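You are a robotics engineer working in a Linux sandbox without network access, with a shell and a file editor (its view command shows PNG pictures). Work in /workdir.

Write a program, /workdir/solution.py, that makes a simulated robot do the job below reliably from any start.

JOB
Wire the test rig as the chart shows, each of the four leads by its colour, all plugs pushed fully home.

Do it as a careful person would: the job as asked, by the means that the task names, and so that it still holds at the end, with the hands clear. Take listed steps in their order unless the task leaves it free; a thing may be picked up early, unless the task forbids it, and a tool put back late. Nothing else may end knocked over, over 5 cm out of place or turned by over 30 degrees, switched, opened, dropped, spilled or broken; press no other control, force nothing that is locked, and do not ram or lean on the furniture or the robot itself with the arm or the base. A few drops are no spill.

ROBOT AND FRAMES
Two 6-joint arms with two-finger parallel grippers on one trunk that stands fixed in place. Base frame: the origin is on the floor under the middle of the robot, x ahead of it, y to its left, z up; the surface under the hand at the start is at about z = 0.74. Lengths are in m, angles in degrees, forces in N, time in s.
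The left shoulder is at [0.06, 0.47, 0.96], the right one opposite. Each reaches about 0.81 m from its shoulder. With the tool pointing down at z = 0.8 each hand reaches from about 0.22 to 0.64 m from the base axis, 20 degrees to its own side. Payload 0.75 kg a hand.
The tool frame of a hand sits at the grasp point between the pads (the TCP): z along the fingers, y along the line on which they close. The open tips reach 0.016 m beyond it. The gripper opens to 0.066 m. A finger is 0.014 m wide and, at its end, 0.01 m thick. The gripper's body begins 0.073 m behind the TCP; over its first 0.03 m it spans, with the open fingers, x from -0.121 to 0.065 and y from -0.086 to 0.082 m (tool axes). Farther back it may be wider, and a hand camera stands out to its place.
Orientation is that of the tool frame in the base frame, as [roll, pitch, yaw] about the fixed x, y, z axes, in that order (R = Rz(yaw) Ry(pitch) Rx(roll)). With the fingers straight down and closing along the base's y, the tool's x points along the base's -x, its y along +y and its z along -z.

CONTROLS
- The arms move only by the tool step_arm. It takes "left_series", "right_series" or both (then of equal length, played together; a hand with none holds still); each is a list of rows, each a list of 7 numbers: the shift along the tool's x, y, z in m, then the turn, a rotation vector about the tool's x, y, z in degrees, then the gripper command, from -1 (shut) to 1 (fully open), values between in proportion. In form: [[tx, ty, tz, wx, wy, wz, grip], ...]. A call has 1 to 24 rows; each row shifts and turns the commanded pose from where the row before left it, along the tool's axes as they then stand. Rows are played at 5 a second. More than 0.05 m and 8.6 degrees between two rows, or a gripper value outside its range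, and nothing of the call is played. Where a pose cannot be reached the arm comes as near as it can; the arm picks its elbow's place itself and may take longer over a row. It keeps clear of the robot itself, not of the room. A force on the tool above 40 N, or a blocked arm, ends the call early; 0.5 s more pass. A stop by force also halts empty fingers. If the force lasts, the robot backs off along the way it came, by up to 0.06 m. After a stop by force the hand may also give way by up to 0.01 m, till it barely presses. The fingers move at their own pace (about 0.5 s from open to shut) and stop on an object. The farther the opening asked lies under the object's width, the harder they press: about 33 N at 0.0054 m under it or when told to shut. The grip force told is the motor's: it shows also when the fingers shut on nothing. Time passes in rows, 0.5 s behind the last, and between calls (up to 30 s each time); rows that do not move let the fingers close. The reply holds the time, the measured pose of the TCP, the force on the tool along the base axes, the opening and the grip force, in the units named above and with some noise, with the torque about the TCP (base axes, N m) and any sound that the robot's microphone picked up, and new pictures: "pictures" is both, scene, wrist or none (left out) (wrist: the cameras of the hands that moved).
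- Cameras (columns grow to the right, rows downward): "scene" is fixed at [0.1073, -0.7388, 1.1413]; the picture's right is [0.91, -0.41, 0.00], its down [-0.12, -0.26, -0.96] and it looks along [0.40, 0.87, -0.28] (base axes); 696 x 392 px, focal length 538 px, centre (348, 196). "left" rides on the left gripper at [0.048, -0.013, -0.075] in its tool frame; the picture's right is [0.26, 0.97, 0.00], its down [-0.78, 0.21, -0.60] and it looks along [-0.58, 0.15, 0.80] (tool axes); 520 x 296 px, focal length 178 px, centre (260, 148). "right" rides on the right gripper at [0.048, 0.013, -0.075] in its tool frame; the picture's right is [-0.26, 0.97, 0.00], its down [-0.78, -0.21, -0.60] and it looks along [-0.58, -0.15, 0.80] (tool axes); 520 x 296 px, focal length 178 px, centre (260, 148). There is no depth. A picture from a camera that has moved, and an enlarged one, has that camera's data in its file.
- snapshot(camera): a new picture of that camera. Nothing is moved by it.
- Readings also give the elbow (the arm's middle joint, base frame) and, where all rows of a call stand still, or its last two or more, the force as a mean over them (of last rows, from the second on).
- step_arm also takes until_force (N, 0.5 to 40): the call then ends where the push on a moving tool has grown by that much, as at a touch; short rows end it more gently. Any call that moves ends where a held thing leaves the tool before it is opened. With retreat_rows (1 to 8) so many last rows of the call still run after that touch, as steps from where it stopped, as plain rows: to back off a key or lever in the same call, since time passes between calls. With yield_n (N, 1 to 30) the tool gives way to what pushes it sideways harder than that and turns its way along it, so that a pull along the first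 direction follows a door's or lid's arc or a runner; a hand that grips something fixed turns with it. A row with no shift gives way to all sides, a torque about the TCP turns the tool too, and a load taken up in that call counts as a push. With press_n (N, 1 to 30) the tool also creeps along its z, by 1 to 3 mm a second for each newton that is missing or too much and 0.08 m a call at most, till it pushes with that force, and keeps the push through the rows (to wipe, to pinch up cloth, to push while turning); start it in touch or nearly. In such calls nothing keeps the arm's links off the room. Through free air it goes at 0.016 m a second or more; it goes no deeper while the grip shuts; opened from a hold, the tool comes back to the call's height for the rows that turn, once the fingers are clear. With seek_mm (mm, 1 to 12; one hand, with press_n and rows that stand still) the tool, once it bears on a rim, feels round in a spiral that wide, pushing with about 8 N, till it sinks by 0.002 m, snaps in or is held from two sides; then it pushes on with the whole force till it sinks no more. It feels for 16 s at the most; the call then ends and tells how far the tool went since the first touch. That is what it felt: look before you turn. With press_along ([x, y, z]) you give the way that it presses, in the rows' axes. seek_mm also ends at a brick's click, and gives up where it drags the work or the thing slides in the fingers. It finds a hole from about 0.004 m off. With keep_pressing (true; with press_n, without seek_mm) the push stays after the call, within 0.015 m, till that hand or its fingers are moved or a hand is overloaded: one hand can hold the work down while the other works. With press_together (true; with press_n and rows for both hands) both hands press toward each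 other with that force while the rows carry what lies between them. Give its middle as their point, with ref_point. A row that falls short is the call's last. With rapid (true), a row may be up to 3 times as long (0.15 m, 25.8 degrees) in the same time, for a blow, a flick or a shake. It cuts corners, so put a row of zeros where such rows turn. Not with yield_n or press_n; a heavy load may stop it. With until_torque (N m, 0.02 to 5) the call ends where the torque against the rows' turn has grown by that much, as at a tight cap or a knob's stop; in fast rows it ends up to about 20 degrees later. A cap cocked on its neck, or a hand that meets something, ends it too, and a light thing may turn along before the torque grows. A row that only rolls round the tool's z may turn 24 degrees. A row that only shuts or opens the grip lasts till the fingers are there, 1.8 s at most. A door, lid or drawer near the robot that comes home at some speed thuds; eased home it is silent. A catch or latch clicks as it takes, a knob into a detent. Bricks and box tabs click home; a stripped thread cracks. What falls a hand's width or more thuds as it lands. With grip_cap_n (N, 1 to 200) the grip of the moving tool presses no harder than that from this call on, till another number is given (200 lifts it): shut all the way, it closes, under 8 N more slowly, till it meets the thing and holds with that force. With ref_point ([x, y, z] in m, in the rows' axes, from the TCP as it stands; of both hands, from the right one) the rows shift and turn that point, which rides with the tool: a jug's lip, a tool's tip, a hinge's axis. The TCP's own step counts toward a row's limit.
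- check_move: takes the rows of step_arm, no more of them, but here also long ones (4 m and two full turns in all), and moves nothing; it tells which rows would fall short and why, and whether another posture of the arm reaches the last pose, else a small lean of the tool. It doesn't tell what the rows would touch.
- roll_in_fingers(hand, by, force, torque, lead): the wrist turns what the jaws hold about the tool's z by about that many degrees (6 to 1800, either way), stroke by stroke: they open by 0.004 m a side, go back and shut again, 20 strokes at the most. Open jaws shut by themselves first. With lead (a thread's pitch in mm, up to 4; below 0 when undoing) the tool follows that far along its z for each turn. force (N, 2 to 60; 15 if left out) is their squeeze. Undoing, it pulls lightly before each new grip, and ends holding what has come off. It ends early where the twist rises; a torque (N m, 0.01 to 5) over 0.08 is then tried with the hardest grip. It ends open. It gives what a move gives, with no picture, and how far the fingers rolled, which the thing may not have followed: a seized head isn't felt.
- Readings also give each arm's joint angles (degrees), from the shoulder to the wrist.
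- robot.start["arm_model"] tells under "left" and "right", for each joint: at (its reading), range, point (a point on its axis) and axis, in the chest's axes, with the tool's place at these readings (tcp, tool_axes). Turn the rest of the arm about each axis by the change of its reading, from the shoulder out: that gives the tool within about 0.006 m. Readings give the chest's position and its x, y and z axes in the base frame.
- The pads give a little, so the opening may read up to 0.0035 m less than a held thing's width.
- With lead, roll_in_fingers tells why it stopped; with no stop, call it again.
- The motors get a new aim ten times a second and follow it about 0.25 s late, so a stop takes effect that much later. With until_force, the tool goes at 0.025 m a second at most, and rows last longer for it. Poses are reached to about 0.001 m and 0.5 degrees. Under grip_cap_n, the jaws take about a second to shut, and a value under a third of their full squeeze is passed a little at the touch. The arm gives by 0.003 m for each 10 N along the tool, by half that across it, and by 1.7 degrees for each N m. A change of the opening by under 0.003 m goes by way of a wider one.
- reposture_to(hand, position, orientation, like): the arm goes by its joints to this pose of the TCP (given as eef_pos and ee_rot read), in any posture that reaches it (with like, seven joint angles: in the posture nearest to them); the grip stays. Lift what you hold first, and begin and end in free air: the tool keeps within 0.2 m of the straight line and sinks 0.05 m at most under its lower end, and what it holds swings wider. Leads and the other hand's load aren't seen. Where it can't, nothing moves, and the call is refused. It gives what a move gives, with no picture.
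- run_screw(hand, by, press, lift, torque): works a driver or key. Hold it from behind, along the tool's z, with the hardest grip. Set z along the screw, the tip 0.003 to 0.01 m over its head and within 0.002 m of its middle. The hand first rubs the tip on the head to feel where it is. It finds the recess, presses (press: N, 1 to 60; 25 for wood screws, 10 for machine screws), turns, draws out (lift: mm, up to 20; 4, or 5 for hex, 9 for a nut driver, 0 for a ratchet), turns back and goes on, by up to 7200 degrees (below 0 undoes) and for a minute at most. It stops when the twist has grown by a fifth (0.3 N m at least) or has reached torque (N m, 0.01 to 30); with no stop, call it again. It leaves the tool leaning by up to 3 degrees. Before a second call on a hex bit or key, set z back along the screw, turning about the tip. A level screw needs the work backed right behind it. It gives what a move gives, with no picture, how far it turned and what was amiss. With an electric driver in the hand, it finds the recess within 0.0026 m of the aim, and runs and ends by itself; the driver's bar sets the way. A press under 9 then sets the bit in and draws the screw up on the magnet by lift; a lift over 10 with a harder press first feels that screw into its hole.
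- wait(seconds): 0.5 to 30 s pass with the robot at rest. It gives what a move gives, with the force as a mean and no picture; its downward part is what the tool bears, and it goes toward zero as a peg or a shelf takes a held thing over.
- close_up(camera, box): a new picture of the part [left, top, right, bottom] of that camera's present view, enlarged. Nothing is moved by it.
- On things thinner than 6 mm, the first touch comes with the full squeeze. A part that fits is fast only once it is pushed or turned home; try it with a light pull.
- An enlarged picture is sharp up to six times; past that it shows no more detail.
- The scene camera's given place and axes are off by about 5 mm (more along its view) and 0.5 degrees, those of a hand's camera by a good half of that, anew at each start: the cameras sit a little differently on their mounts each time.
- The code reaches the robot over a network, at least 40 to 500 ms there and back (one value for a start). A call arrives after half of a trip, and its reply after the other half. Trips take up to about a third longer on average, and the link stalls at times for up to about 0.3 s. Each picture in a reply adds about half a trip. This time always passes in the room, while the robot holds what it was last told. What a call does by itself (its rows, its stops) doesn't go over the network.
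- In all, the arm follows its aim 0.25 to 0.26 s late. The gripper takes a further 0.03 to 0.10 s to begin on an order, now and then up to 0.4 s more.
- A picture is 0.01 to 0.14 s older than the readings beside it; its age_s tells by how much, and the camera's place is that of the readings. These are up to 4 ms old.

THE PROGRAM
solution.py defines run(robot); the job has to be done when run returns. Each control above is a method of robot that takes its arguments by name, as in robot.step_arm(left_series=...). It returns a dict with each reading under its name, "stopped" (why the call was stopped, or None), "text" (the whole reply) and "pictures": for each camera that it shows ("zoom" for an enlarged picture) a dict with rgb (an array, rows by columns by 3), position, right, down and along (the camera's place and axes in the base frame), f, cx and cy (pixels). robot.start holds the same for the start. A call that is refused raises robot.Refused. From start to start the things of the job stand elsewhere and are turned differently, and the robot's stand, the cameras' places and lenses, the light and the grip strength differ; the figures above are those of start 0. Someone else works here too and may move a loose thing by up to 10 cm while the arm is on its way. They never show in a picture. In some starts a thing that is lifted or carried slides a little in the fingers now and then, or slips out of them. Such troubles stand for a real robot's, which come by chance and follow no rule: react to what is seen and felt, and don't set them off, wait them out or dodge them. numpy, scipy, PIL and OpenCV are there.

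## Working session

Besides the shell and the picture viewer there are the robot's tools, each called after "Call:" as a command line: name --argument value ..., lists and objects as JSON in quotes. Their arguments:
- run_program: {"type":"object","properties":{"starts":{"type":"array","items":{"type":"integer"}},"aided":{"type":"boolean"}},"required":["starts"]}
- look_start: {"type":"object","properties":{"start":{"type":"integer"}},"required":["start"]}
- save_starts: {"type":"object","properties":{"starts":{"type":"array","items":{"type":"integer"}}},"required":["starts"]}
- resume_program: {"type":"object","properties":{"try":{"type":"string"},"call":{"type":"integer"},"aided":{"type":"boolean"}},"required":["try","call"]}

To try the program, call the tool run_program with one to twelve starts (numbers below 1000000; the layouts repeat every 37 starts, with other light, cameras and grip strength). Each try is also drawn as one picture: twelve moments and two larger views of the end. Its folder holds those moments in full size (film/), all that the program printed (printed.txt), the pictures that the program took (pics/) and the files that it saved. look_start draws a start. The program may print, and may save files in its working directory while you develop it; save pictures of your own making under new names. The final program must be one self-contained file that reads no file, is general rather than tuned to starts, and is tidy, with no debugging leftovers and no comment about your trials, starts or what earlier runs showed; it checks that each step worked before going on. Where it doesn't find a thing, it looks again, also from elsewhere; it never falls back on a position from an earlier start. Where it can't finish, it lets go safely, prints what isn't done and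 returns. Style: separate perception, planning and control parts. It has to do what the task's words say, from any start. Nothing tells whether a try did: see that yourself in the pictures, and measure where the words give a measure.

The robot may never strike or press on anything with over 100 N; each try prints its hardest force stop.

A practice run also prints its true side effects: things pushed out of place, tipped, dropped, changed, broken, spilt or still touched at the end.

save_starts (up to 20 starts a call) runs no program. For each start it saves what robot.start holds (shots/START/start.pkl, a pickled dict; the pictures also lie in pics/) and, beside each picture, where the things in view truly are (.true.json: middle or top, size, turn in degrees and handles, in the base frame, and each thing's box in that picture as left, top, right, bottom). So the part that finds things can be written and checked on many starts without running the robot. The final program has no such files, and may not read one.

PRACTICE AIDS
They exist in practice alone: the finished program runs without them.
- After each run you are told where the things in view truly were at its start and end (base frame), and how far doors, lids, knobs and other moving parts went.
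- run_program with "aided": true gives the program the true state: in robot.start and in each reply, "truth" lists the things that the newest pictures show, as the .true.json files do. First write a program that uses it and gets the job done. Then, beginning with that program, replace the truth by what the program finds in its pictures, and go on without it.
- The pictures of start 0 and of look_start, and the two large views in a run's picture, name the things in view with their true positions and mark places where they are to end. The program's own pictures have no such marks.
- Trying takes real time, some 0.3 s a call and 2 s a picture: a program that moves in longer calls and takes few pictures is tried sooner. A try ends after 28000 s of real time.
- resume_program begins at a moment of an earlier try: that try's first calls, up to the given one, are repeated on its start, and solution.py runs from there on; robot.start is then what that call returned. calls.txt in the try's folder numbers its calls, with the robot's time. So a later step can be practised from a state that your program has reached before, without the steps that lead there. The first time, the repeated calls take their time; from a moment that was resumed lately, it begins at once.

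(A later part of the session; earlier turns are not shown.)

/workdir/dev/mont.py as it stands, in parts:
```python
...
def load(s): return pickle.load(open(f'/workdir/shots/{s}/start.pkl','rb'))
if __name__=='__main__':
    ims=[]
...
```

View /workdir/view/m1.png

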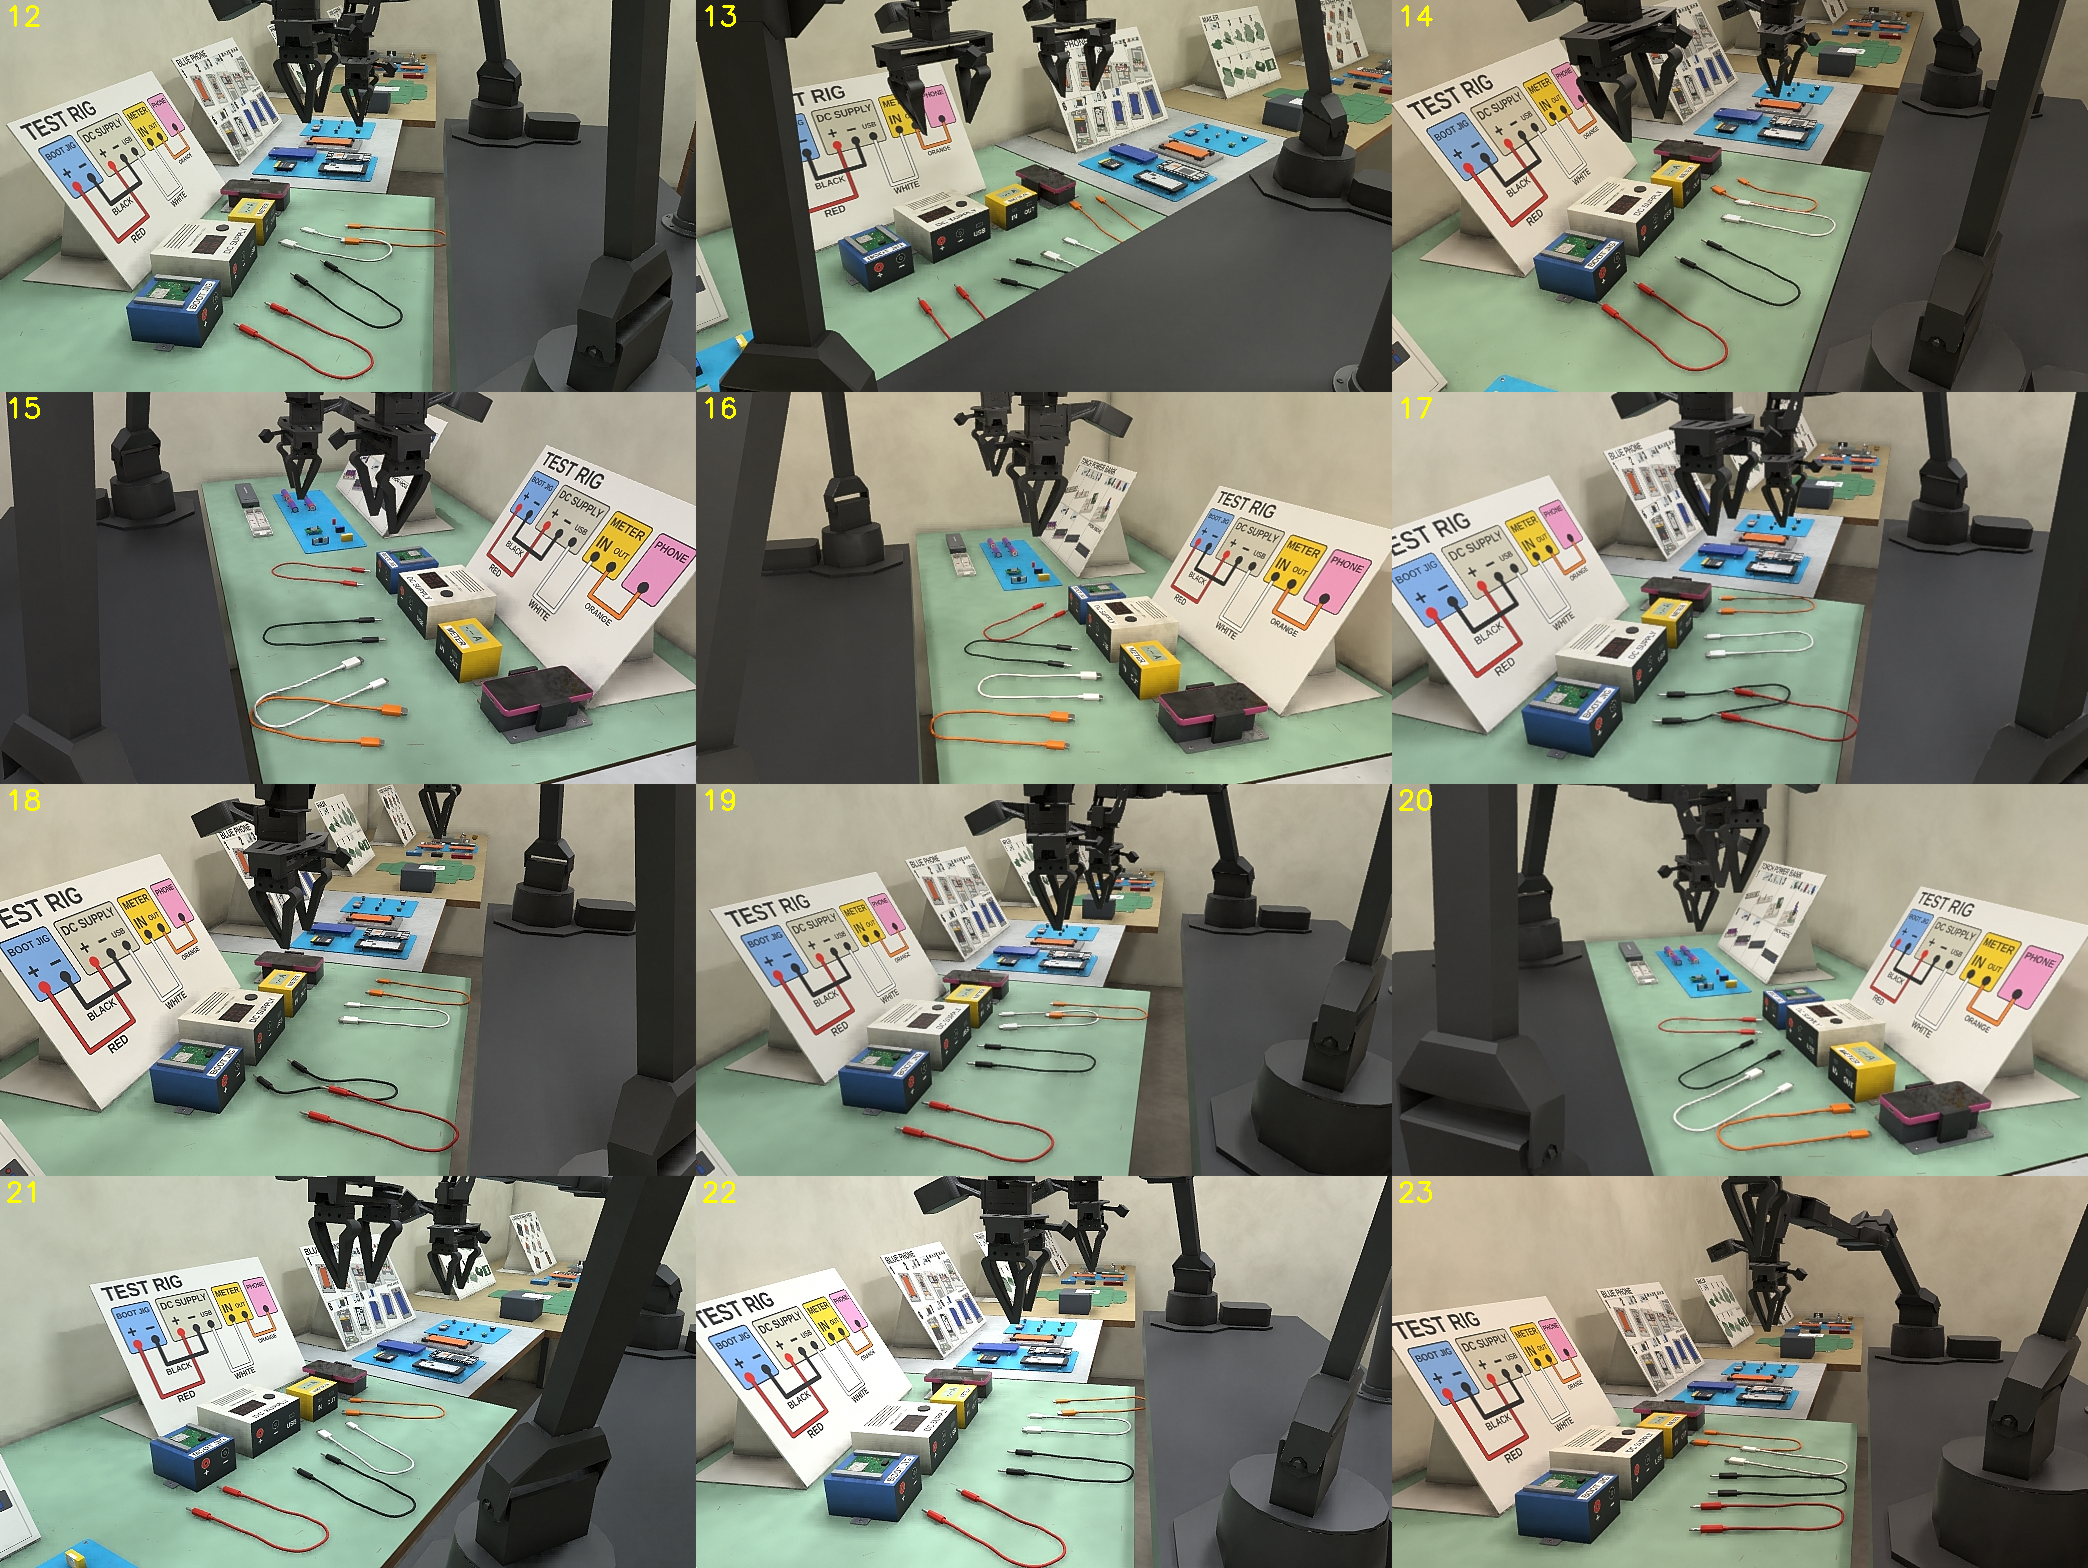

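```bash
cd /workdir; cat > solution.py <<'E'
import numpy as np, os, pickle, sys
from scipy.spatial.transform import Rotation as Rot
def pose(r,h): return np.array(r[h+'_eef_pos']), Rot.from_euler('xyz',r[h+'_ee_rot'],degrees=True).as_matrix()
def run(robot):
    print(os.getcwd(), os.listdir('.'), sys.version)
    print({k:v for k,v in robot.start.items() if k not in('pictures','text','truth')})
    print([a for a in dir(robot) if not a.startswith('_')])
    r=robot.start
    cmd={h:pose(r,h) for h in('left','right')}
    def go(h,p,R=None,g=1):
        p0,R0=cmd[h]; R=R0 if R is None else R
        p=np.array(p); rv=Rot.from_matrix(R0.T@R).as_rotvec(degrees=True)
        n=int(max(np.linalg.norm(p-p0)/0.025,np.linalg.norm(rv)/6,1))+1
        rows=[];Rc=R0
        for i in range(n):
            rows.append([*(Rc.T@(p-p0)/n),*(rv/n),g]); Rc=Rc@Rot.from_rotvec(rv/n,degrees=True).as_matrix()
        rows+= [[0,0,0,0,0,0,g]]*2
        r=robot.step_arm(**{h+'_series':[[float(x) for x in w] for w in rows]},pictures='wrist')
        cmd[h]=(p,R); print('go',h,p,'\n',r['text']); return r
    D=np.diag([-1.,1,-1])
    go('right',[0.33,-0.25,0.98],D)
    for y in (0.2,0.1,0.0,-0.1):
        r=go('left',[0.42,y,0.82],D)
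        z=robot.close_up(camera='left',box=[160,20,360,134]); print(z['text'])
    go('left',[0.33,0.3,0.95],D)
    for y in (-0.05,-0.15):
        r=go('right',[0.42,y,0.82],D)
        z=robot.close_up(camera='right',box=[160,20,360,134]); print(z['text'])
    z=robot.close_up(camera='scene',box=[290,200,530,380]); print(z['text'],z['pictures']['zoom']['rgb'].shape)
    print(z.get('truth'))
E
```

```text
(no output)
```

Call:
run_program --starts '[0]' --aided true

```text
start 0: the program ran to its end; ended at 25 s after 15 calls; force stops 0; side effects: none; picture: runs/003_start0/film.png
truly, at the start (base frame, m): red test lead middle [0.322, 0.224, 0.743]; red banana plug middle [0.403, 0.304, 0.745], turned -62.0 degrees; red banana plug middle [0.433, 0.247, 0.745], turned -62.0 degrees; black test lead middle [0.28, 0.035, 0.743]; black banana plug middle [0.355, 0.121, 0.745], turned -58.0 degrees; black banana plug middle [0.391, 0.067, 0.745], turned -57.0 degrees; white test lead middle [0.229, 0.05, 0.775]; white wide plug middle [0.325, 0.071, 0.744], turned -98.0 degrees; white narrow plug middle [0.323, 0.0, 0.744], turned -101.0 degrees; orange test lead middle [0.269, -0.094, 0.742]; orange wide plug middle [0.381, -0.074, 0.744], turned -91.0 degrees; orange narrow plug middle [0.369, -0.13, 0.743], turned -90.0 degrees; black contact bar middle [0.385, 0.44, 0.751], turned -90.0 degrees; yellow torch module middle [0.45, 0.44, 0.751], turned -90.0 degrees; small mid-frame middle [0.371, -0.436, 0.754], turned -90.0 degrees; green charger board middle [0.385, 0.51, 0.755], turned -90.0 degrees
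truly, at the end (base frame, m): red test lead middle [0.322, 0.224, 0.743]; red banana plug middle [0.403, 0.304, 0.745], turned -62.0 degrees; red banana plug middle [0.433, 0.247, 0.745], turned -62.0 degrees; black test lead middle [0.28, 0.035, 0.743]; black banana plug middle [0.355, 0.121, 0.745], turned -58.0 degrees; black banana plug middle [0.391, 0.067, 0.745], turned -57.0 degrees; white test lead middle [0.229, 0.05, 0.775]; white wide plug middle [0.326, 0.071, 0.744], turned -98.0 degrees; white narrow plug middle [0.324, 0.0, 0.744], turned -101.0 degrees; orange test lead middle [0.269, -0.094, 0.742]; orange wide plug middle [0.381, -0.074, 0.744], turned -91.0 degrees; orange narrow plug middle [0.369, -0.13, 0.743], turned -90.0 degrees; black contact bar middle [0.385, 0.44, 0.751], turned -90.0 degrees; green charger board middle [0.385, 0.51, 0.755], turned -90.0 degrees; yellow torch module middle [0.45, 0.44, 0.751], turned -90.0 degrees; blue charge display middle [0.45, 0.5, 0.75], turned -90.0 degrees
ed test lead', 'centre': [0.322, 0.224, 0.743], 'corners': [[0.258, 0.219, 0.742], [0.274, 0.173, 0.742], [0.413, 0.236, 0.745], [0.382, 0.293, 0.745]], 'top_z': 0.745}, {'name': 'red banana plug', 'centre': [0.403, 0.304, 0.745], 'size': [0.01, 0.01, 0.051], 'yaw': -62.0, 'tilt': 90, 'foot_top_z': [0.74, 0.75]}, {'name': 'red banana plug', 'centre': [0.433, 0.247, 0.745], 'size': [0.01, 0.01, 0.051], 'yaw': -62.0, 'tilt': 90, 'foot_top_z': [0.74, 0.75]}, {'name': 'black test lead', 'centre': [0.28, 0.035, 0.743], 'corners': [[0.213, 0.018, 0.742], [0.237, -0.019, 0.742], [0.371, 0.054, 0.745], [0.335, 0.108, 0.745]], 'top_z': 0.745}, {'name': 'black banana plug', 'centre': [0.355, 0.121, 0.745], 'size': [0.01, 0.01, 0.051], 'yaw': -58.0, 'tilt':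 90, 'foot_top_z': [0.74, 0.75]}, {'name': 'black banana plug', 'centre': [0.391, 0.067, 0.745], 'size': [0.01, 0.01, 0.051], 'yaw': -57.0, 'tilt': 90, 'foot_top_z': [0.74, 0.75]}, {'name': 'white test lead', 'centre': [0.229, 0.05, 0.775], 'corners': [[0.183, 0.025, 0.81], [0.307, 0.004, 0.745], [0.307, 0.074, 0.744], [0.188, 0.089, 0.799]], 'top_z': 0.818}, {'name': 'white wide plug', 'centre': [0.326, 0.071, 0.744], 'size': [0.016, 0.008, 0.043], 'yaw': -98.0, 'tilt': 90, 'foot_top_z': [0.74, 0.748]}, {'name': 'white narrow plug', 'centre': [0.324, 0.0, 0.744], 'size': [0.012, 0.007, 0.038], 'yaw': -101.0, 'tilt': 87, 'foot_top_z': [0.74, 0.749]}, {'name': 'orange test lead', 'centre': [0.269, -0.094, 0.742], 'corners': [[0.202, -0.113, 0.742], [0.351, -0.13, 0.743], [0.362, -0.074, 0.744], [0.205, -0.066, 0.743]], 'top_z': 0.744}, {'name': 'orange wide plug', 'centre': [0.381, -0.074, 0.744], 'size': [0.016, 0.008, 0.043], 'yaw': -91.0, 'tilt': 90, 'foot_top_z': [0.74, 0.748]}, {'name': 'orange narrow plug', 'centre': [0.369, -0.13, 0.743], 'size': [0.012, 0.007, 0.038], 'yaw': -90.0, 'tilt': 90, 'foot_top_z': [0.74, 0.747]}, {'name': 'black contact bar', 'centre': [0.385, 0.44, 0.751], 'size': [0.005, 0.041, 0.016], 'yaw': -90.0, 'tilt': 0, 'foot_top_z': [0.743, 0.759]}, {'name': 'green charger board', 'centre': [0.385, 0.51, 0.755], 'size': [0.027, 0.04, 0.008], 'yaw': -90.0, 'tilt': 0, 'foot_top_z': [0.751, 0.759]}, {'name': 'yellow torch module', 'centre': [0.45, 0.44, 0.751], 'size': [0.009, 0.028, 0.017], 'yaw': -90.0, 'tilt': 0, 'foot_top_z': [0.743, 0.76]}, {'name': 'blue charge display', 'centre': [0.45, 0.5, 0.75], 'size': [0.011, 0.022, 0.014], 'yaw': -90.0, 'tilt': 0, 'foot_top_z': [0.743, 0.757]}]
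```

```bash
cd /workdir; ls -R runs/003_start0; cat runs/003_start0/calls.txt; cut -c1-2500 runs/003_start0/printed.txt | head -120
```

```text
runs/003_start0:
calls.txt
film
film.png
pics
printed.txt
solution.py

runs/003_start0/film:
00_0s.png
01_0s.png
02_6s.png
03_6s.png
04_11s.png
05_11s.png
06_18s.png
07_18s.png
08_24s.png
09_24s.png
10_25s.png
11_25s.png

runs/003_start0/pics:
000_left.json
000_left.png
000_right.json
000_right.png
000_scene.json
000_scene.png
001_right.json
001_right.png
002_left.json
002_left.png
004_zoom.json
004_zoom.png
005_left.json
005_left.png
006_zoom.json
006_zoom.png
007_left.json
007_left.png
009_zoom.json
009_zoom.png
010_left.json
010_left.png
011_zoom.json
011_zoom.png
012_left.json
012_left.png
014_right.json
014_right.png
015_zoom.json
015_zoom.png
016_right.json
016_right.png
018_zoom.json
018_zoom.png
019_zoom.json
019_zoom.png
1 2.3 s step_arm
2 5.4 s step_arm
3 5.8 s close_up
4 8.2 s step_arm
5 8.6 s close_up
6 11.0 s step_arm
7 11.4 s close_up
8 12.5 s step_arm
9 13.0 s close_up
10 17.9 s step_arm
11 21.5 s step_arm
12 21.9 s close_up
13 24.1 s step_arm
14 24.5 s close_up
15 24.9 s close_up
/workdir/runs/003_start0 ['.link', 'solution.py', 'printed.txt', 'pics'] 3.13.15 (main, Aug  5 2026, 12:25:43) [GCC 15.3.0]
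{'stopped': None, 't': 0.0, 'left_eef_pos': [0.368, 0.1981, 1.0325], 'left_ee_rot': [179.5, -0.5, 180.0], 'left_contact_force': [-0.7, -0.2, 0.2], 'left_torque': [-0.02, 0.0, 0.02], 'left_gripper_width': 0.0657, 'left_gripper_force': 0.0, 'left_joint angles': [41.4, 10.7, 0.0, 81.3, 0.0, 88.8, 41.3], 'left_elbow': [0.1451, 0.3943, 1.2437], 'right_eef_pos': [0.3368, -0.1095, 0.979], 'right_ee_rot': [-179.5, -0.5, -179.9], 'right_contact_force': [-0.6, -0.7, 0.0], 'right_torque': [0.02, -0.01, -0.03], 'right_gripper_width': 0.0661, 'right_gripper_force': 0.0, 'right_joint angles': [52.5, 20.1, 0.0, 78.2, 0.1, 82.4, 52.3], 'right_elbow': [0.1571, -0.346, 1.2209], 'chest position': [0.0, -0.0012, 0.9603], 'chest axes': [[1.0, 0.0004, 0.0], [-0.0004, 1.0, 0.0], [0.0, 0.0, 1.0]], 'arm_model': {'left': {'at': [41.4, 10.65, 0.0, 81.27, 0.0, 88.85, 41.34], 'range': [[-175.0, 175.0], [-104.0, 70.0], [0.0, 0.0], [2.0, 178.0], [-175.0, 175.0], [-105.0, 126.0], [-175.0, 175.0]], 'point': [[0.06, 0.47, -0.0481], [0.06, 0.47, 0.0], [0.06, 0.47, 0.0], [0.1455, 0.3946, 0.2838], [0.2954, 0.2624, 0.2771], [0.3704, 0.1964, 0.2738], [0.3694, 0.1973, 0.169]], 'axis': [[0.0, 0.0, -1.0], [0.6613, 0.7501, 0.0], [0.0, 0.0, 0.0], [0.6613, 0.7501, 0.0], [-0.7497, 0.6609, 0.0336], [0.6613, 0.7501, 0.0], [0.0101, -0.0089, 0.9999]], 'slides': [False, False, False, False, False, False, False], 'tcp': [0.3685, 0.1981, 0.074], 'tool_axes': [[-1.0, 0.0002, 0.0093], [0.0003, 1.0, 0.0089], [-0.0093, 0.0089, -0.9999]]}, 'right': {'at': [52.45, 20.11, 0.0, 78.16, 0.09, 82.39, 52.27], 'range': [[-175.0, 175.0], [-104.0, 70.0], [0.0, 0.0], [2.0, 178.0], [-175.0, 175.0], [-105.0, 126.0], [-175.0, 175.0]], 'point': [[0.06, -0.47, -0.0481], [0.06, -0.47, 0.0], [0.06, -0.47, 0.0], [0.1569, -0.3439, 0.2612], [0.2776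, -0.187, 0.2324], [0.3379, -0.1085, 0.218], [0.337, -0.1094, 0.1133]], 'axis': [[0.0, 0.0, 1.0], [-0.7928, 0.6094, 0.0], [0.0, 0.0, 0.0], [-0.7928, 0.6094, 0.0], [0.6031, 0.7846, -0.144], [-0.7927, 0.6096, 0.0015], [-0.0083, -0.0083, -0.9999]], 'slides': [False, False, False, False, False, False, False], 'tcp': [0.3363, -0.1102, 0.0183], 'tool_axes': [[-1.0, -0.0021, 0.0075], [-0.0022, 1.0, -0.0083], [-0.0075, -0.0083, -0.9999]]}}}
['Refused', 'start']
go right [ 0.33 -0.25  0.98] 
 t: 2.3
left_eef_pos: [0.3679, 0.1977, 1.0326]
left_ee_rot: [179.6, -0.6, 180.0]
left_contact_force: [0.5, 0.8, 0.1]
left_mean force: [0.14, -0.04, -0.23]
left_torque: [-0.03, -0.1, 0.03]
left_gripper_width: 0.0657
left_gripper_force: 0.1
left_joint angles: [41.4, 10.6, 0.0, 81.3, 0.1, 88.9, 41.3]
left_elbow: [0.1454, 0.3963, 1.2456]
right_eef_pos: [0.329, -0.2491, 0.9753]
right_ee_rot: [-179.5, -0.7, 179.9]
right_contact_force: [3.3, 3.7, 0.7]
right_mean force: [3.96, 3.73, 0.53]
right_torque: [-0.09, 0.05, 0.01]
right_gripper_width: 0.0661
right_gripper_force: 0.2
right_joint angles: [39.5, 0.8, 0.0, 105.4, 0.1, 74.7, 39.6]
right_elbow: [0.1084, -0.4305, 1.26]
right joints allow a turn about the tool's z of: [130.0, -210.0]
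chest position: [0.0, -0.0012, 0.9603]
chest axes: [[1.0, 0.0, 0.0], [0.0, 1.0, 0.0], [0.0, 0.0, 1.0]]
go left [0.42 0.2  0.82] 
 t: 5.4
left_eef_pos: [0.4208, 0.1958, 0.829]
left_ee_rot: [-179.5, 0.5, 179.9]
left_contact_force: [1.0, -1.0, 1.5]
left_mean force: [0.82, -1.18, 1.96]
left_torque: [0.07, 0.11, 0.04]
left_gripper_width: 0.0657
left_gripper_force: 0.1
left_joint angles: [37.2, 29.4, 0.0, 93.6, 0.1, 56.4, 37.0]
left_elbow: [0.2207, 0.3483, 1.1916]
right_eef_pos: [0.3288, -0.2494, 0.9754]
right_ee_rot: [-179.5, -0.7, 179.9]
right_contact_force: [3.7, 3.6, 0.1]
right_mean force: [3.92, 3.23, -0.18]
right_torque: [-0.09, 0.09, -0.01]
right_gripper_width: 0.0661
right_gripper_force: 0.1
right_joint angles: [39.4, 0.7, 0.0, 105.5, 0.1, 74.7, 39.6]
right_elbow: [0.1084, -0.4305, 1.26]
left joints allow a turn about the tool's z of: [210.0, -130.0]
chest position: [0.0, -0.0012, 0.9603]
chest axes: [[1.0, 0.0, 0.0], [0.0, 1.0, 0.0], [0.0, 0.0, 1.0]]
2.60 times; it has an f, cx and cy of its own
go left [0.42 0.1  0.82] 
 t: 8.2
left_eef_pos: [0.4205, 0.1003, 0.8254]
left_ee_rot: [-179.9, 0.1, 179.9]
left_contact_force: [-5.5, 6.0, 0.3]
left_mean force: [-4.96, 5.01, 0.23]
left_torque: [-0.13, -0.04, -0.03]
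left_gripper_width: 0.0657
left_gripper_force: 0.0
left_joint angles: [45.7, 41.0, 0.0, 73.0, 0.0, 65.9, 45.6]
left_elbow: [0.2273, 0.2965, 1.1467]
right_eef_pos: [0.3294, -0.2489, 0.9765]
right_ee_rot: [-179.5, -0.7, 179.8]
right_contact_force: [3.0, 3.3, 0.5]
right_mean force: [3.1, 2.97, -0.14]
right_torque: [-0.02, 0.03, -0.02]
right_gripper_width: 0.0661
right_gripper_force: 0.0
right_joint angles: [39.4, 0.6, 0.0, 105.6, 0.1, 74.6, 39.6]
right_elbow: [0.1066, -0.4293, 1.2622]
left joints allow a turn about the tool's z of: [220.0, -130.0]
chest position: [0.0, -0.0012, 0.9603]
chest axes: [[1.0, 0.0, 0.0], [0.0, 1.0, 0.0], [0.0, 0.0, 1.0]]
2.60 times; it has an f, cx and cy of its own
go left [0.42 0.   0.82] 
 t: 11.0
left_eef_pos: [0.4227, 0.0002, 0.8238]
left_ee_rot: [179.9, 0.2, 180.0]
left_contact_force: [-2.7, 4.7, 0.7]
left_mean force: [-5.31, 6.97, 0.1]
left_torque: [0.07, 0.09, -0.04]
left_gripper_width: 0.0657
left_gripper_force: 0.1
left_joint angles: [52.3, 62.8, 0.0, 31.2, -0.1, 86.1, 52.2]
left_elbow: [0.2398, 0.2376, 1.0434]
right_eef_pos: [0.3293, -0.2491, 0.9767]
right_ee_rot: [-179.5, -0.7, 179.8]
right_contact_force: [2.2, 2.2, 0.0]
right_mean force: [2.61, 2.67, -0.4]
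right_torque: [-0.04, 0.04, -0.04]
right_gripper_width: 0.0661
right_gripper_force: 0.0
right_joint angles: [39.4, 0.6, 0.0, 105.7, 0.1, 74.6, 39.6]
right_elbow: [0.1066, -0.4293, 1.2622]
left joints allow a turn about the tool's z of: [220.0, -120.0]
chest position: [0.0, -0.0012, 0.9603]
chest axes: [[1.0, 0.0, 0.0], [0.0, 1.0, 0.0], [0.0, 0.0, 1.0]]
2.60 times; it has an f, cx and cy of its own
go left [ 0.42 -0.1   0.82] 
 t: 12.5
left_eef_pos: [0.4264, -0.0144, 0.8498]
left_ee_rot: [-178.0, 1.8, 179.9]
left_contact_force: [-8.6, 11.8, 3.3]
left_torque: [-0.08, -0.03, 0.01]
left_gripper_width: 0.0657
left_gripper_force: 0.1
left_joint angles: [52.9, 67.1, 0.0, 17.6, -0.1, 92.7, 52.8]
left_elbow: [0.2408, 0.2333, 1.0227]
left hand out of reach, approached as far as the arm can: row 1 (row 1: joint 2 at its end (1 is at the shoulder); short by 0.01 m and 0.0 degrees)
right_eef_pos: [0.3293, -0.2491, 0.9768]
right_ee_rot: [-179.6, -0.6, 179.8]
right_contact_force: [2.5, 2.0, -0.5]
right_torque: [-0.05, 0.05, -0.03]
right_gripper_width: 0.0661
right_gripper_force: 0.1
right_joint angles: [39.4, 0.5, 0.0, 105.7, 0.1, 74.6, 39.6]
right_elbow: [0.1066, -0.4293, 1.2622]
left joints allow a turn about the tool's z of: [220.0, -120.0]
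chest position: [0.0, -0.0012, 0.9603]
chest axes: [[1.0, 0.0, 0.0], [0.0, 1.0, 0.0], [0.0, 0.0, 1.0]]
```

View /workdir/runs/003_start0/film.png

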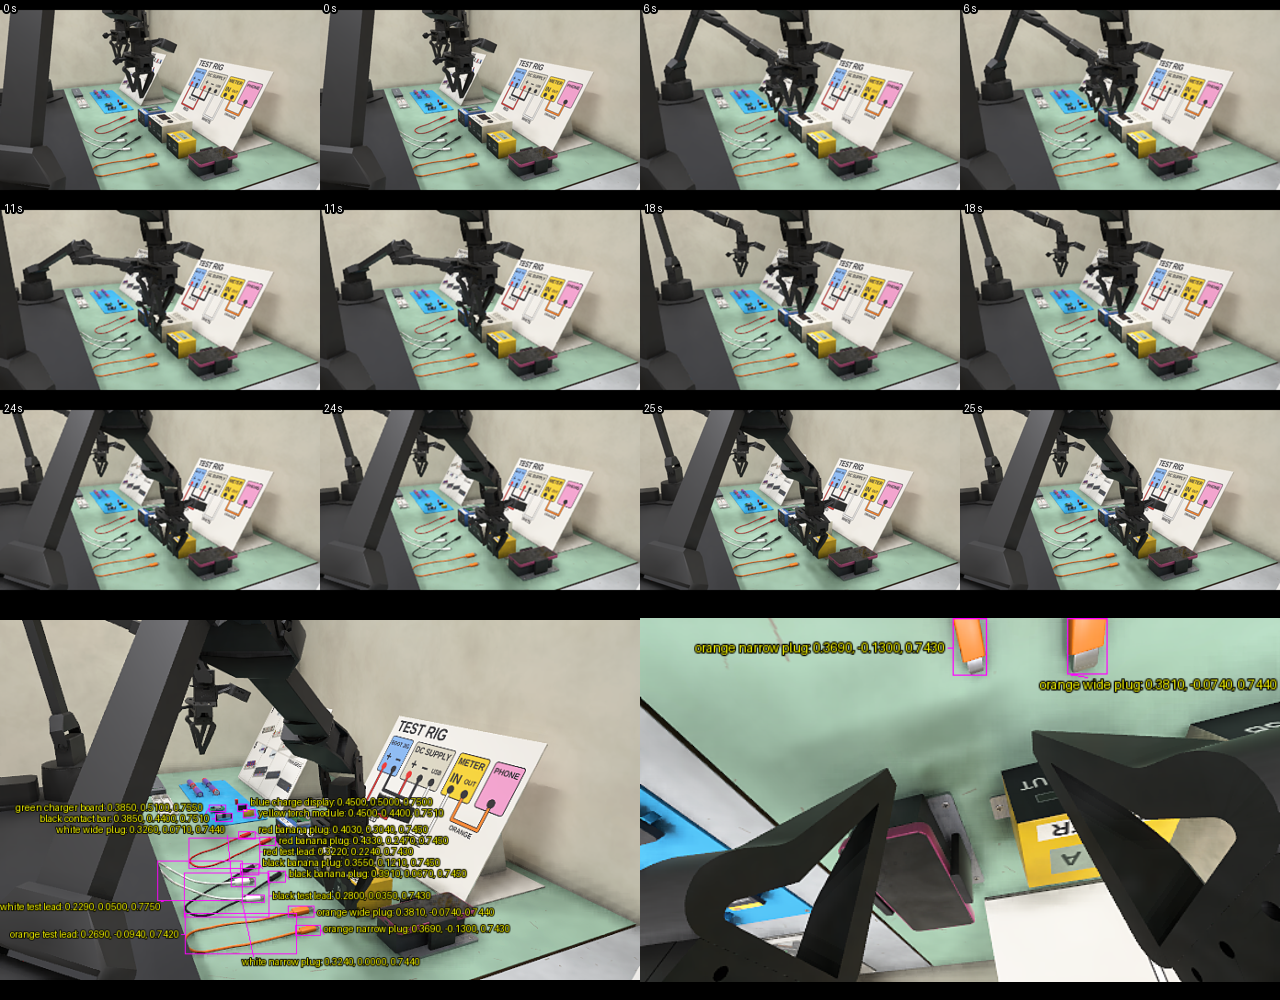

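```bash
cd /workdir; cat > dev/grid.py <<'E'
import sys,cv2,numpy as np
def grid(ims,cols,out,labels=None):
    h=max(i.shape[0] for i in ims); w=max(i.shape[1] for i in ims)
    o=np.zeros((h*((len(ims)+cols-1)//cols),w*cols,3),np.uint8)
    for k,i in enumerate(ims):
        if i.ndim==2: i=np.dstack([i]*3)
        i=np.ascontiguousarray(i)
        if labels: cv2.putText(i,str(labels[k]),(4,16),0,0.5,(255,0,255),1,cv2.LINE_AA)
        o[k//cols*h:k//cols*h+i.shape[0],k%cols*w:k%cols*w+i.shape[1]]=i
    cv2.imwrite(out,o)
if __name__=='__main__':
    grid([cv2.imread(f) for f in sys.argv[2:]],int(sys.argv[1]),'/workdir/view/g.png',[f.split('/')[-1] for f in sys.argv[2:]])
E
cd runs/003_start0/pics; python3 /workdir/dev/grid.py 3 002_left.png 004_zoom.png 005_left.png 006_zoom.png 007_left.png 009_zoom.png 014_right.png 015_zoom.png 016_right.png 018_zoom.png 019_zoom.png; cat 004_zoom.json 002_left.json
```

```text
{"position": [0.3717, 0.1837, 0.9029], "right": [-0.2551, 0.9669, -0.011], "down": [0.7714, 0.2104, 0.6006], "along": [0.583, 0.1448, -0.7994], "f": 463.1, "cx": 260.0, "cy": 332.4, "age_s": 0.047}{"position": [0.3718, 0.1837, 0.903], "right": [-0.2551, 0.9669, -0.0113], "down": [0.7712, 0.2105, 0.6008], "along": [0.5832, 0.1446, -0.7993], "f": 178.4, "cx": 260.0, "cy": 148.0, "age_s": 0.05}
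```

View /workdir/view/g.png

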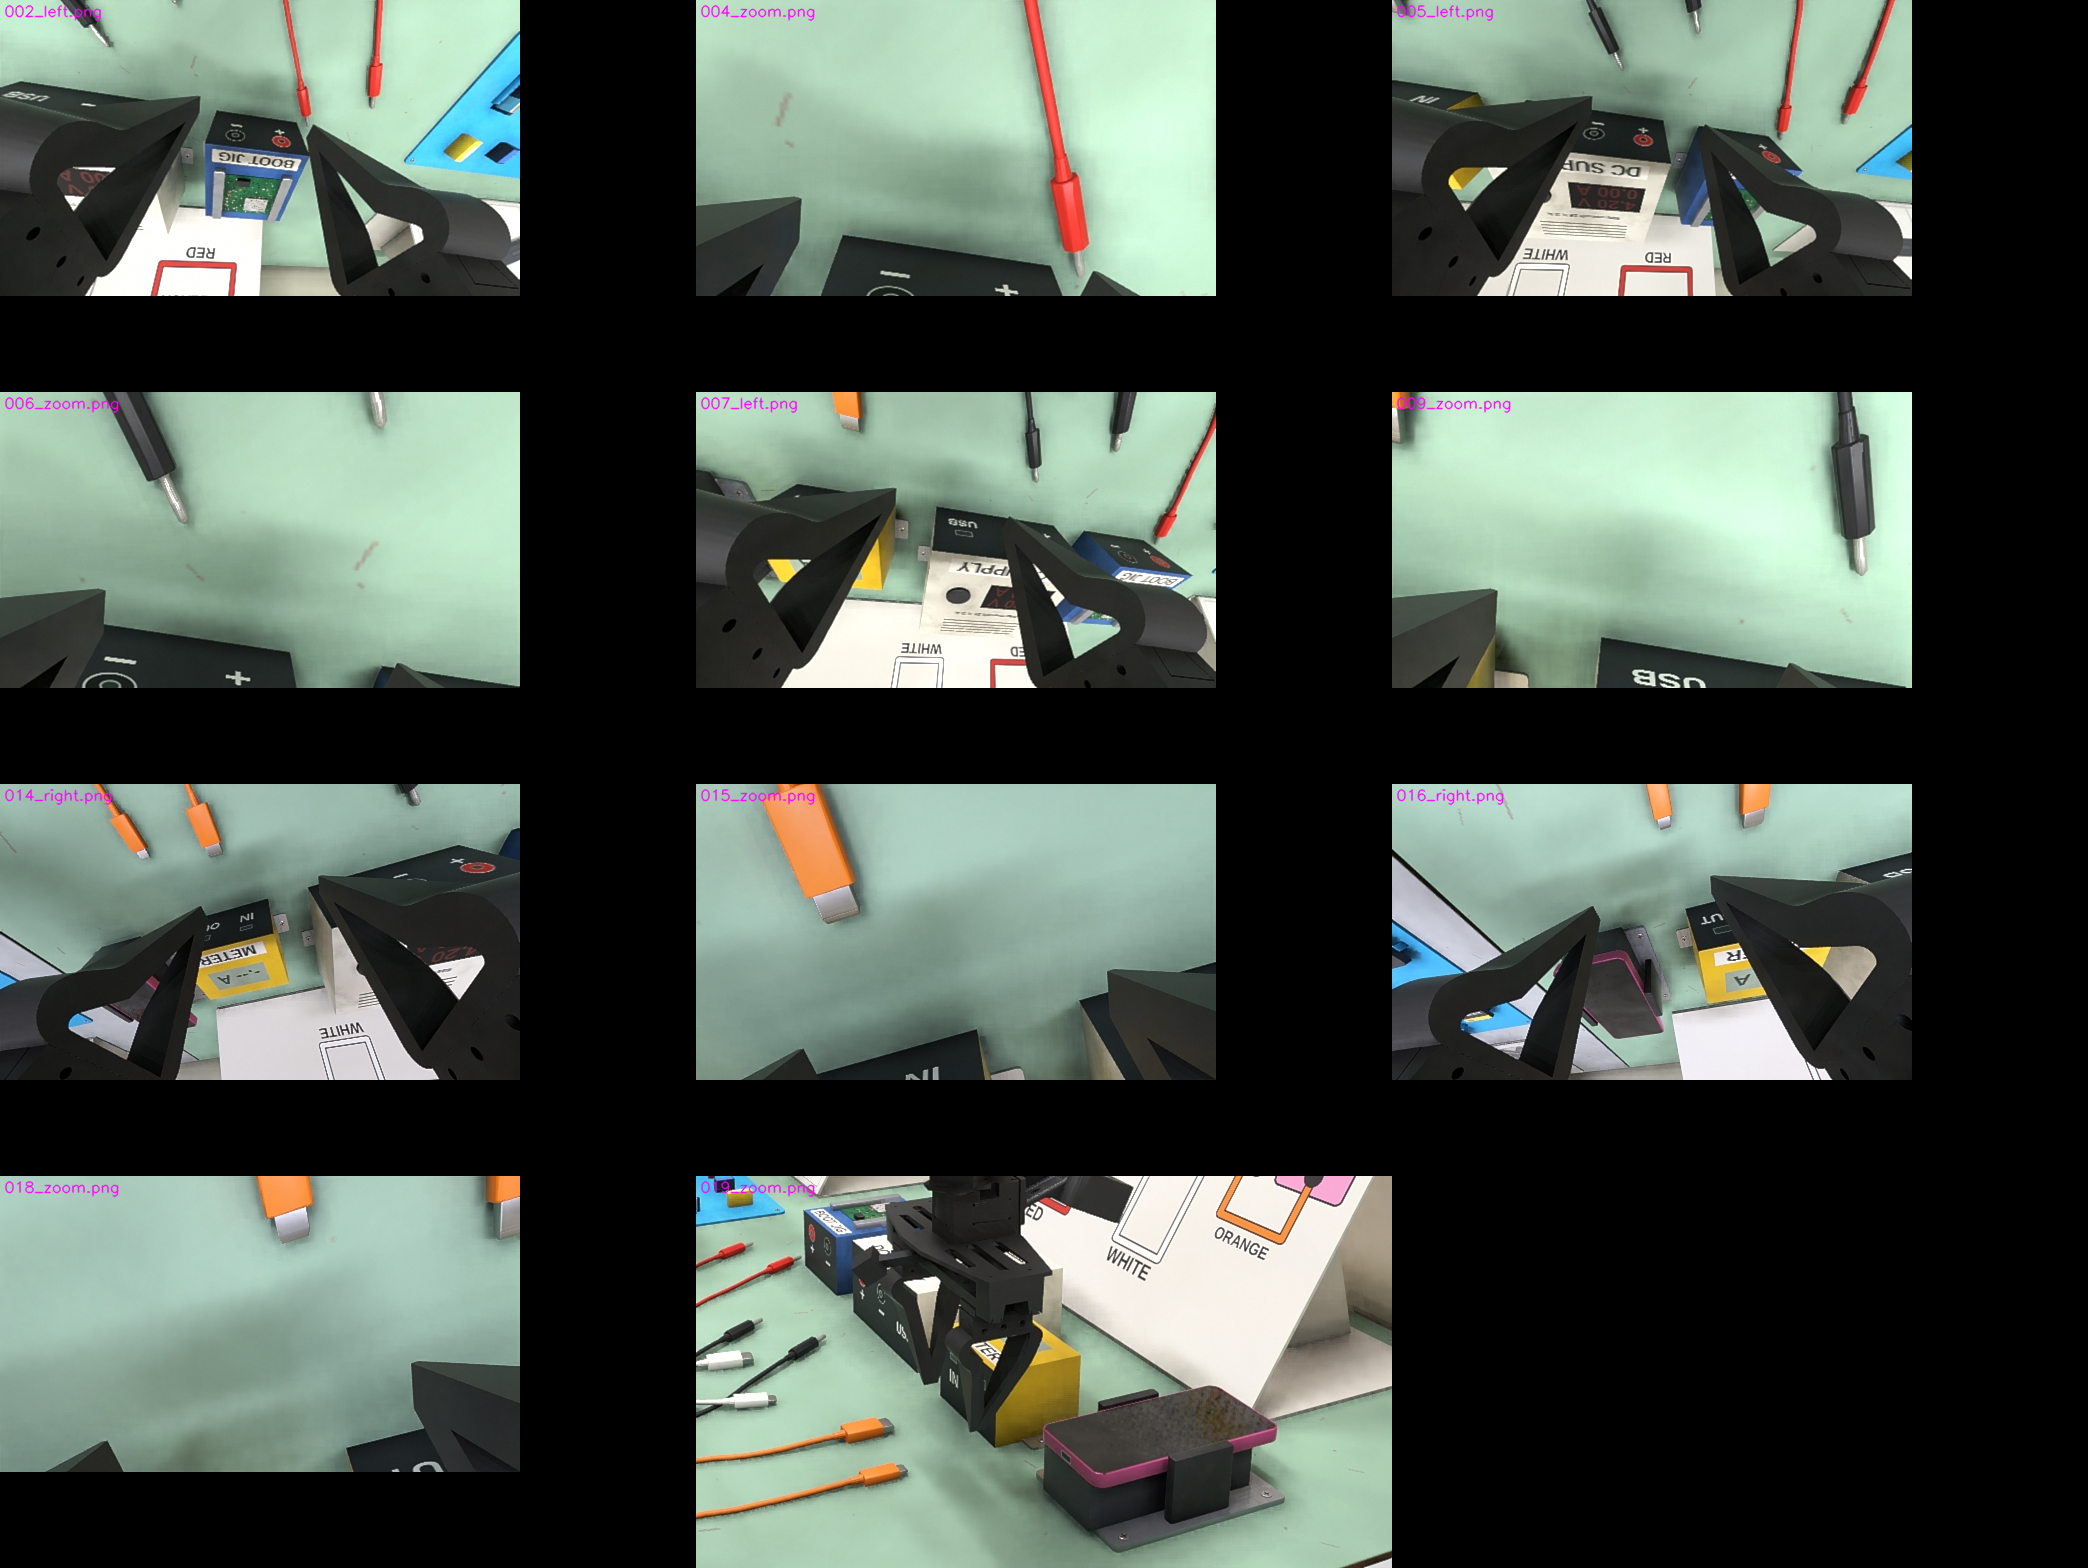

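```bash
cd /workdir; cat > dev/kit.py <<'E'
import numpy as np, pickle, os, time, cv2
from scipy.spatial.transform import Rotation as Rot
np.set_printoptions(precision=4,suppress=True,linewidth=170)
def rv(v): return Rot.from_rotvec(v).as_matrix()
def logR(R): return Rot.from_matrix(R).as_rotvec()
def T(R,p):
    M=np.eye(4); M[:3,:3]=R; M[:3,3]=p; return M
def inv(M): return T(M[:3,:3].T,-M[:3,:3].T@M[:3,3])
def pose(r,h): return T(Rot.from_euler('xyz',r[h+'_ee_rot'],degrees=True).as_matrix(),r[h+'_eef_pos'])
DOWN=np.diag([-1.,1,-1])
def ori(yaw,pitch,roll=0):
    return Rot.from_euler('z',yaw,degrees=True).as_matrix()@Rot.from_euler('x',roll,degrees=True).as_matrix()@Rot.from_euler('y',-pitch,degrees=True).as_matrix()@DOWN
def campose(p): return T(np.array([p['right'],p['down'],p['along']]).T,p['position'])
class Log:
    def __init__(s,robot):
        s.r=robot; s.start=robot.start; s.Refused=robot.Refused; s.f=open('log.pkl','wb'); s.n=0
        s._w('start',{},robot.start)
    def _w(s,n,k,r):
        r=dict(r); r['pictures']={c:{**p,'rgb':None,'png':cv2.imencode('.png',np.ascontiguousarray(p['rgb']))[1].tobytes()} for c,p in (r.get('pictures') or {}).items()}
        pickle.dump((n,k,r),s.f); s.f.flush()
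    def __getattr__(s,n):
        def f(**k):
            r=getattr(s.r,n)(**k); s.n+=1; s._w(n,k,r); return r
        return f
def readlog(d):
    out=[]
    with open(d+'/log.pkl','rb') as f:
        while True:
            try: n,k,r=pickle.load(f)
            except EOFError: break
            for p in r['pictures'].values(): p['rgb']=cv2.imdecode(np.frombuffer(p.pop('png'),np.uint8),1)
            out.append((n,k,r))
    return out
class Kin:
    def __init__(s,start,h):
        m=start['arm_model'][h]; i=[0,1,3,4,5,6]
        s.at=np.radians(np.array(m['at'])[i]); s.rng=np.radians(np.array(m['range'])[i])
        s.pt=np.array(m['point'])[i]+[0,0,0.96]; s.ax=np.array(m['axis'])[i]; s.ax/=np.linalg.norm(s.ax,axis=1)[:,None]
        s.T0=T(Rot.from_matrix(np.array(m['tool_axes']).T).as_matrix(),np.array(m['tcp'])+[0,0,0.96])
    def fk(s,q):
        M=np.eye(4); ax=[];pt=[]
        for j in range(6):
            ax.append(M[:3,:3]@s.ax[j]); pt.append(M[:3,:3]@s.pt[j]+M[:3,3])
            R=rv(s.ax[j]*(q[j]-s.at[j])); M=M@T(R,s.pt[j]-R@s.pt[j])
        M=M@s.T0; ax=np.array(ax); pt=np.array(pt)
        return M,np.vstack([np.cross(ax,M[:3,3]-pt).T,ax.T])
    def ik(s,M,q):
        q=np.array(q,float)
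        for _ in range(40):
            F,J=s.fk(q); e=np.r_[M[:3,3]-F[:3,3],logR(M[:3,:3]@F[:3,:3].T)]
            if np.abs(e).max()<1e-6: break
            d=np.linalg.solve(J.T@J+1e-5*np.eye(6),J.T@e); q+=d/max(1,np.abs(d).max()/0.3)
        return q,np.abs(e).max()
def joints(r,h): return np.radians(np.array(r[h+'_joint angles'])[[0,1,3,4,5,6]])
class Bot:
    def __init__(s,robot):
        s.r=Log(robot); s.last=robot.start; s.cmd={h:pose(robot.start,h) for h in('left','right')}; s.g={'left':1,'right':1}
    def rows(s,h,M,step=0.025,ang=6,g=None):
        M0=s.cmd[h]; g=s.g[h] if g is None else g
        w=logR(M0[:3,:3].T@M[:3,:3]); d=M[:3,3]-M0[:3,3]
        n=int(max(np.linalg.norm(d)/step,np.degrees(np.linalg.norm(w))/ang))+1
        rows=[];Rc=M0[:3,:3]
        for i in range(n):
            rows.append([float(x) for x in (*(Rc.T@d/n),*np.degrees(w/n),g)]); Rc=Rc@rv(w/n)
        return rows
    def go(s,h,M,g=None,hold=1,step=0.025,ang=6,**k):
        if g is not None: s.g[h]=g
        rows=s.rows(h,M,step,ang)+[[0,0,0,0,0,0,s.g[h]]]*hold
        k.setdefault('pictures','none')
        for i in range(0,len(rows),24):
            kk=dict(k)
            if i+24<len(rows): kk['pictures']='none'
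            r=s.r.step_arm(**{h+'_series':rows[i:i+24]},**kk)
            if r['stopped']: print('STOP',r['stopped']); break
        s.cmd[h]=M.copy(); s.last=r; return r
    def err(s,h,M):
        P=pose(s.last,h); return np.r_[(M[:3,3]-P[:3,3])*1000,np.degrees(logR(M[:3,:3]@P[:3,:3].T))]
    def zoom(s,cam,c,k):
        W,H=(696,392) if cam=='scene' else (520,296)
        w,h=W/k/2,H/k/2; x=min(max(c[0],w),W-w); y=min(max(c[1],h),H-h)
        return s.r.close_up(camera=cam,box=[round(x-w),round(y-h),round(x+w),round(y+h)])['pictures']['zoom']
def proj(p,X,C=None):
    C=campose(p) if C is None else C
    Y=(np.asarray(X)-C[:3,3])@C[:3,:3]; return Y[...,:2]/Y[...,2:]*p['f']+[p['cx'],p['cy']]
E
cat > solution.py <<'E'
import sys; sys.path.insert(0,'/workdir/dev')
from kit import *
def run(robot):
    b=Bot(robot)
    b.go('right',T(DOWN,[0.33,-0.33,0.98]))
    def view(h,tgt,yaw,pitch,dist,k):
        # put tgt in the clear part of the picture
        R=ori(yaw,pitch); cam=np.array([0.048,-0.013 if h=='left' else 0.013,-0.075]); d=np.array([-0.26,0.0,0.96])
        M=T(R,np.array(tgt)-R@(cam+d*dist))
        r=b.go(h,M,pictures='wrist'); print(h,tgt,yaw,pitch,M[:3,3],b.err(h,M),[l for l in r['text'].split('\n') if 'reach' in l])
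        p=r['pictures'][h]; b.zoom(h,proj(p,tgt),k)
    b.go('left',T(ori(0,30),[0.38,0.22,0.92]))
    for tgt in([0.475,0.21,0.765],[0.475,0.08,0.765],[0.465,-0.05,0.765]):
        for yaw,pitch,dist in((0,45,0.17),(-25,40,0.19),(20,40,0.19),(0,10,0.2)):
            if tgt[1]<0 and (yaw>0 or pitch<20): continue
            view('left',tgt,yaw,pitch,dist,2.6)
    b.go('left',T(ori(0,20),[0.36,0.1,0.93]))
    b.go('left',T(ori(0,0),[0.33,0.33,0.98]))
    b.go('right',T(ori(0,30),[0.38,-0.2,0.92]))
    for tgt in([0.46,-0.18,0.775],[0.465,-0.05,0.765]):
        for yaw,pitch,dist in((0,45,0.17),(-25,40,0.19),(20,40,0.19),(0,10,0.2)):
            view('right',tgt,yaw,pitch,dist,2.6)
    b.go('right',T(ori(0,10),[0.33,-0.2,0.98]))
    for c in([330,232],[370,255],[395,290],[465,335]): b.zoom('scene',c,5)
E
```

```text
(no output)
```

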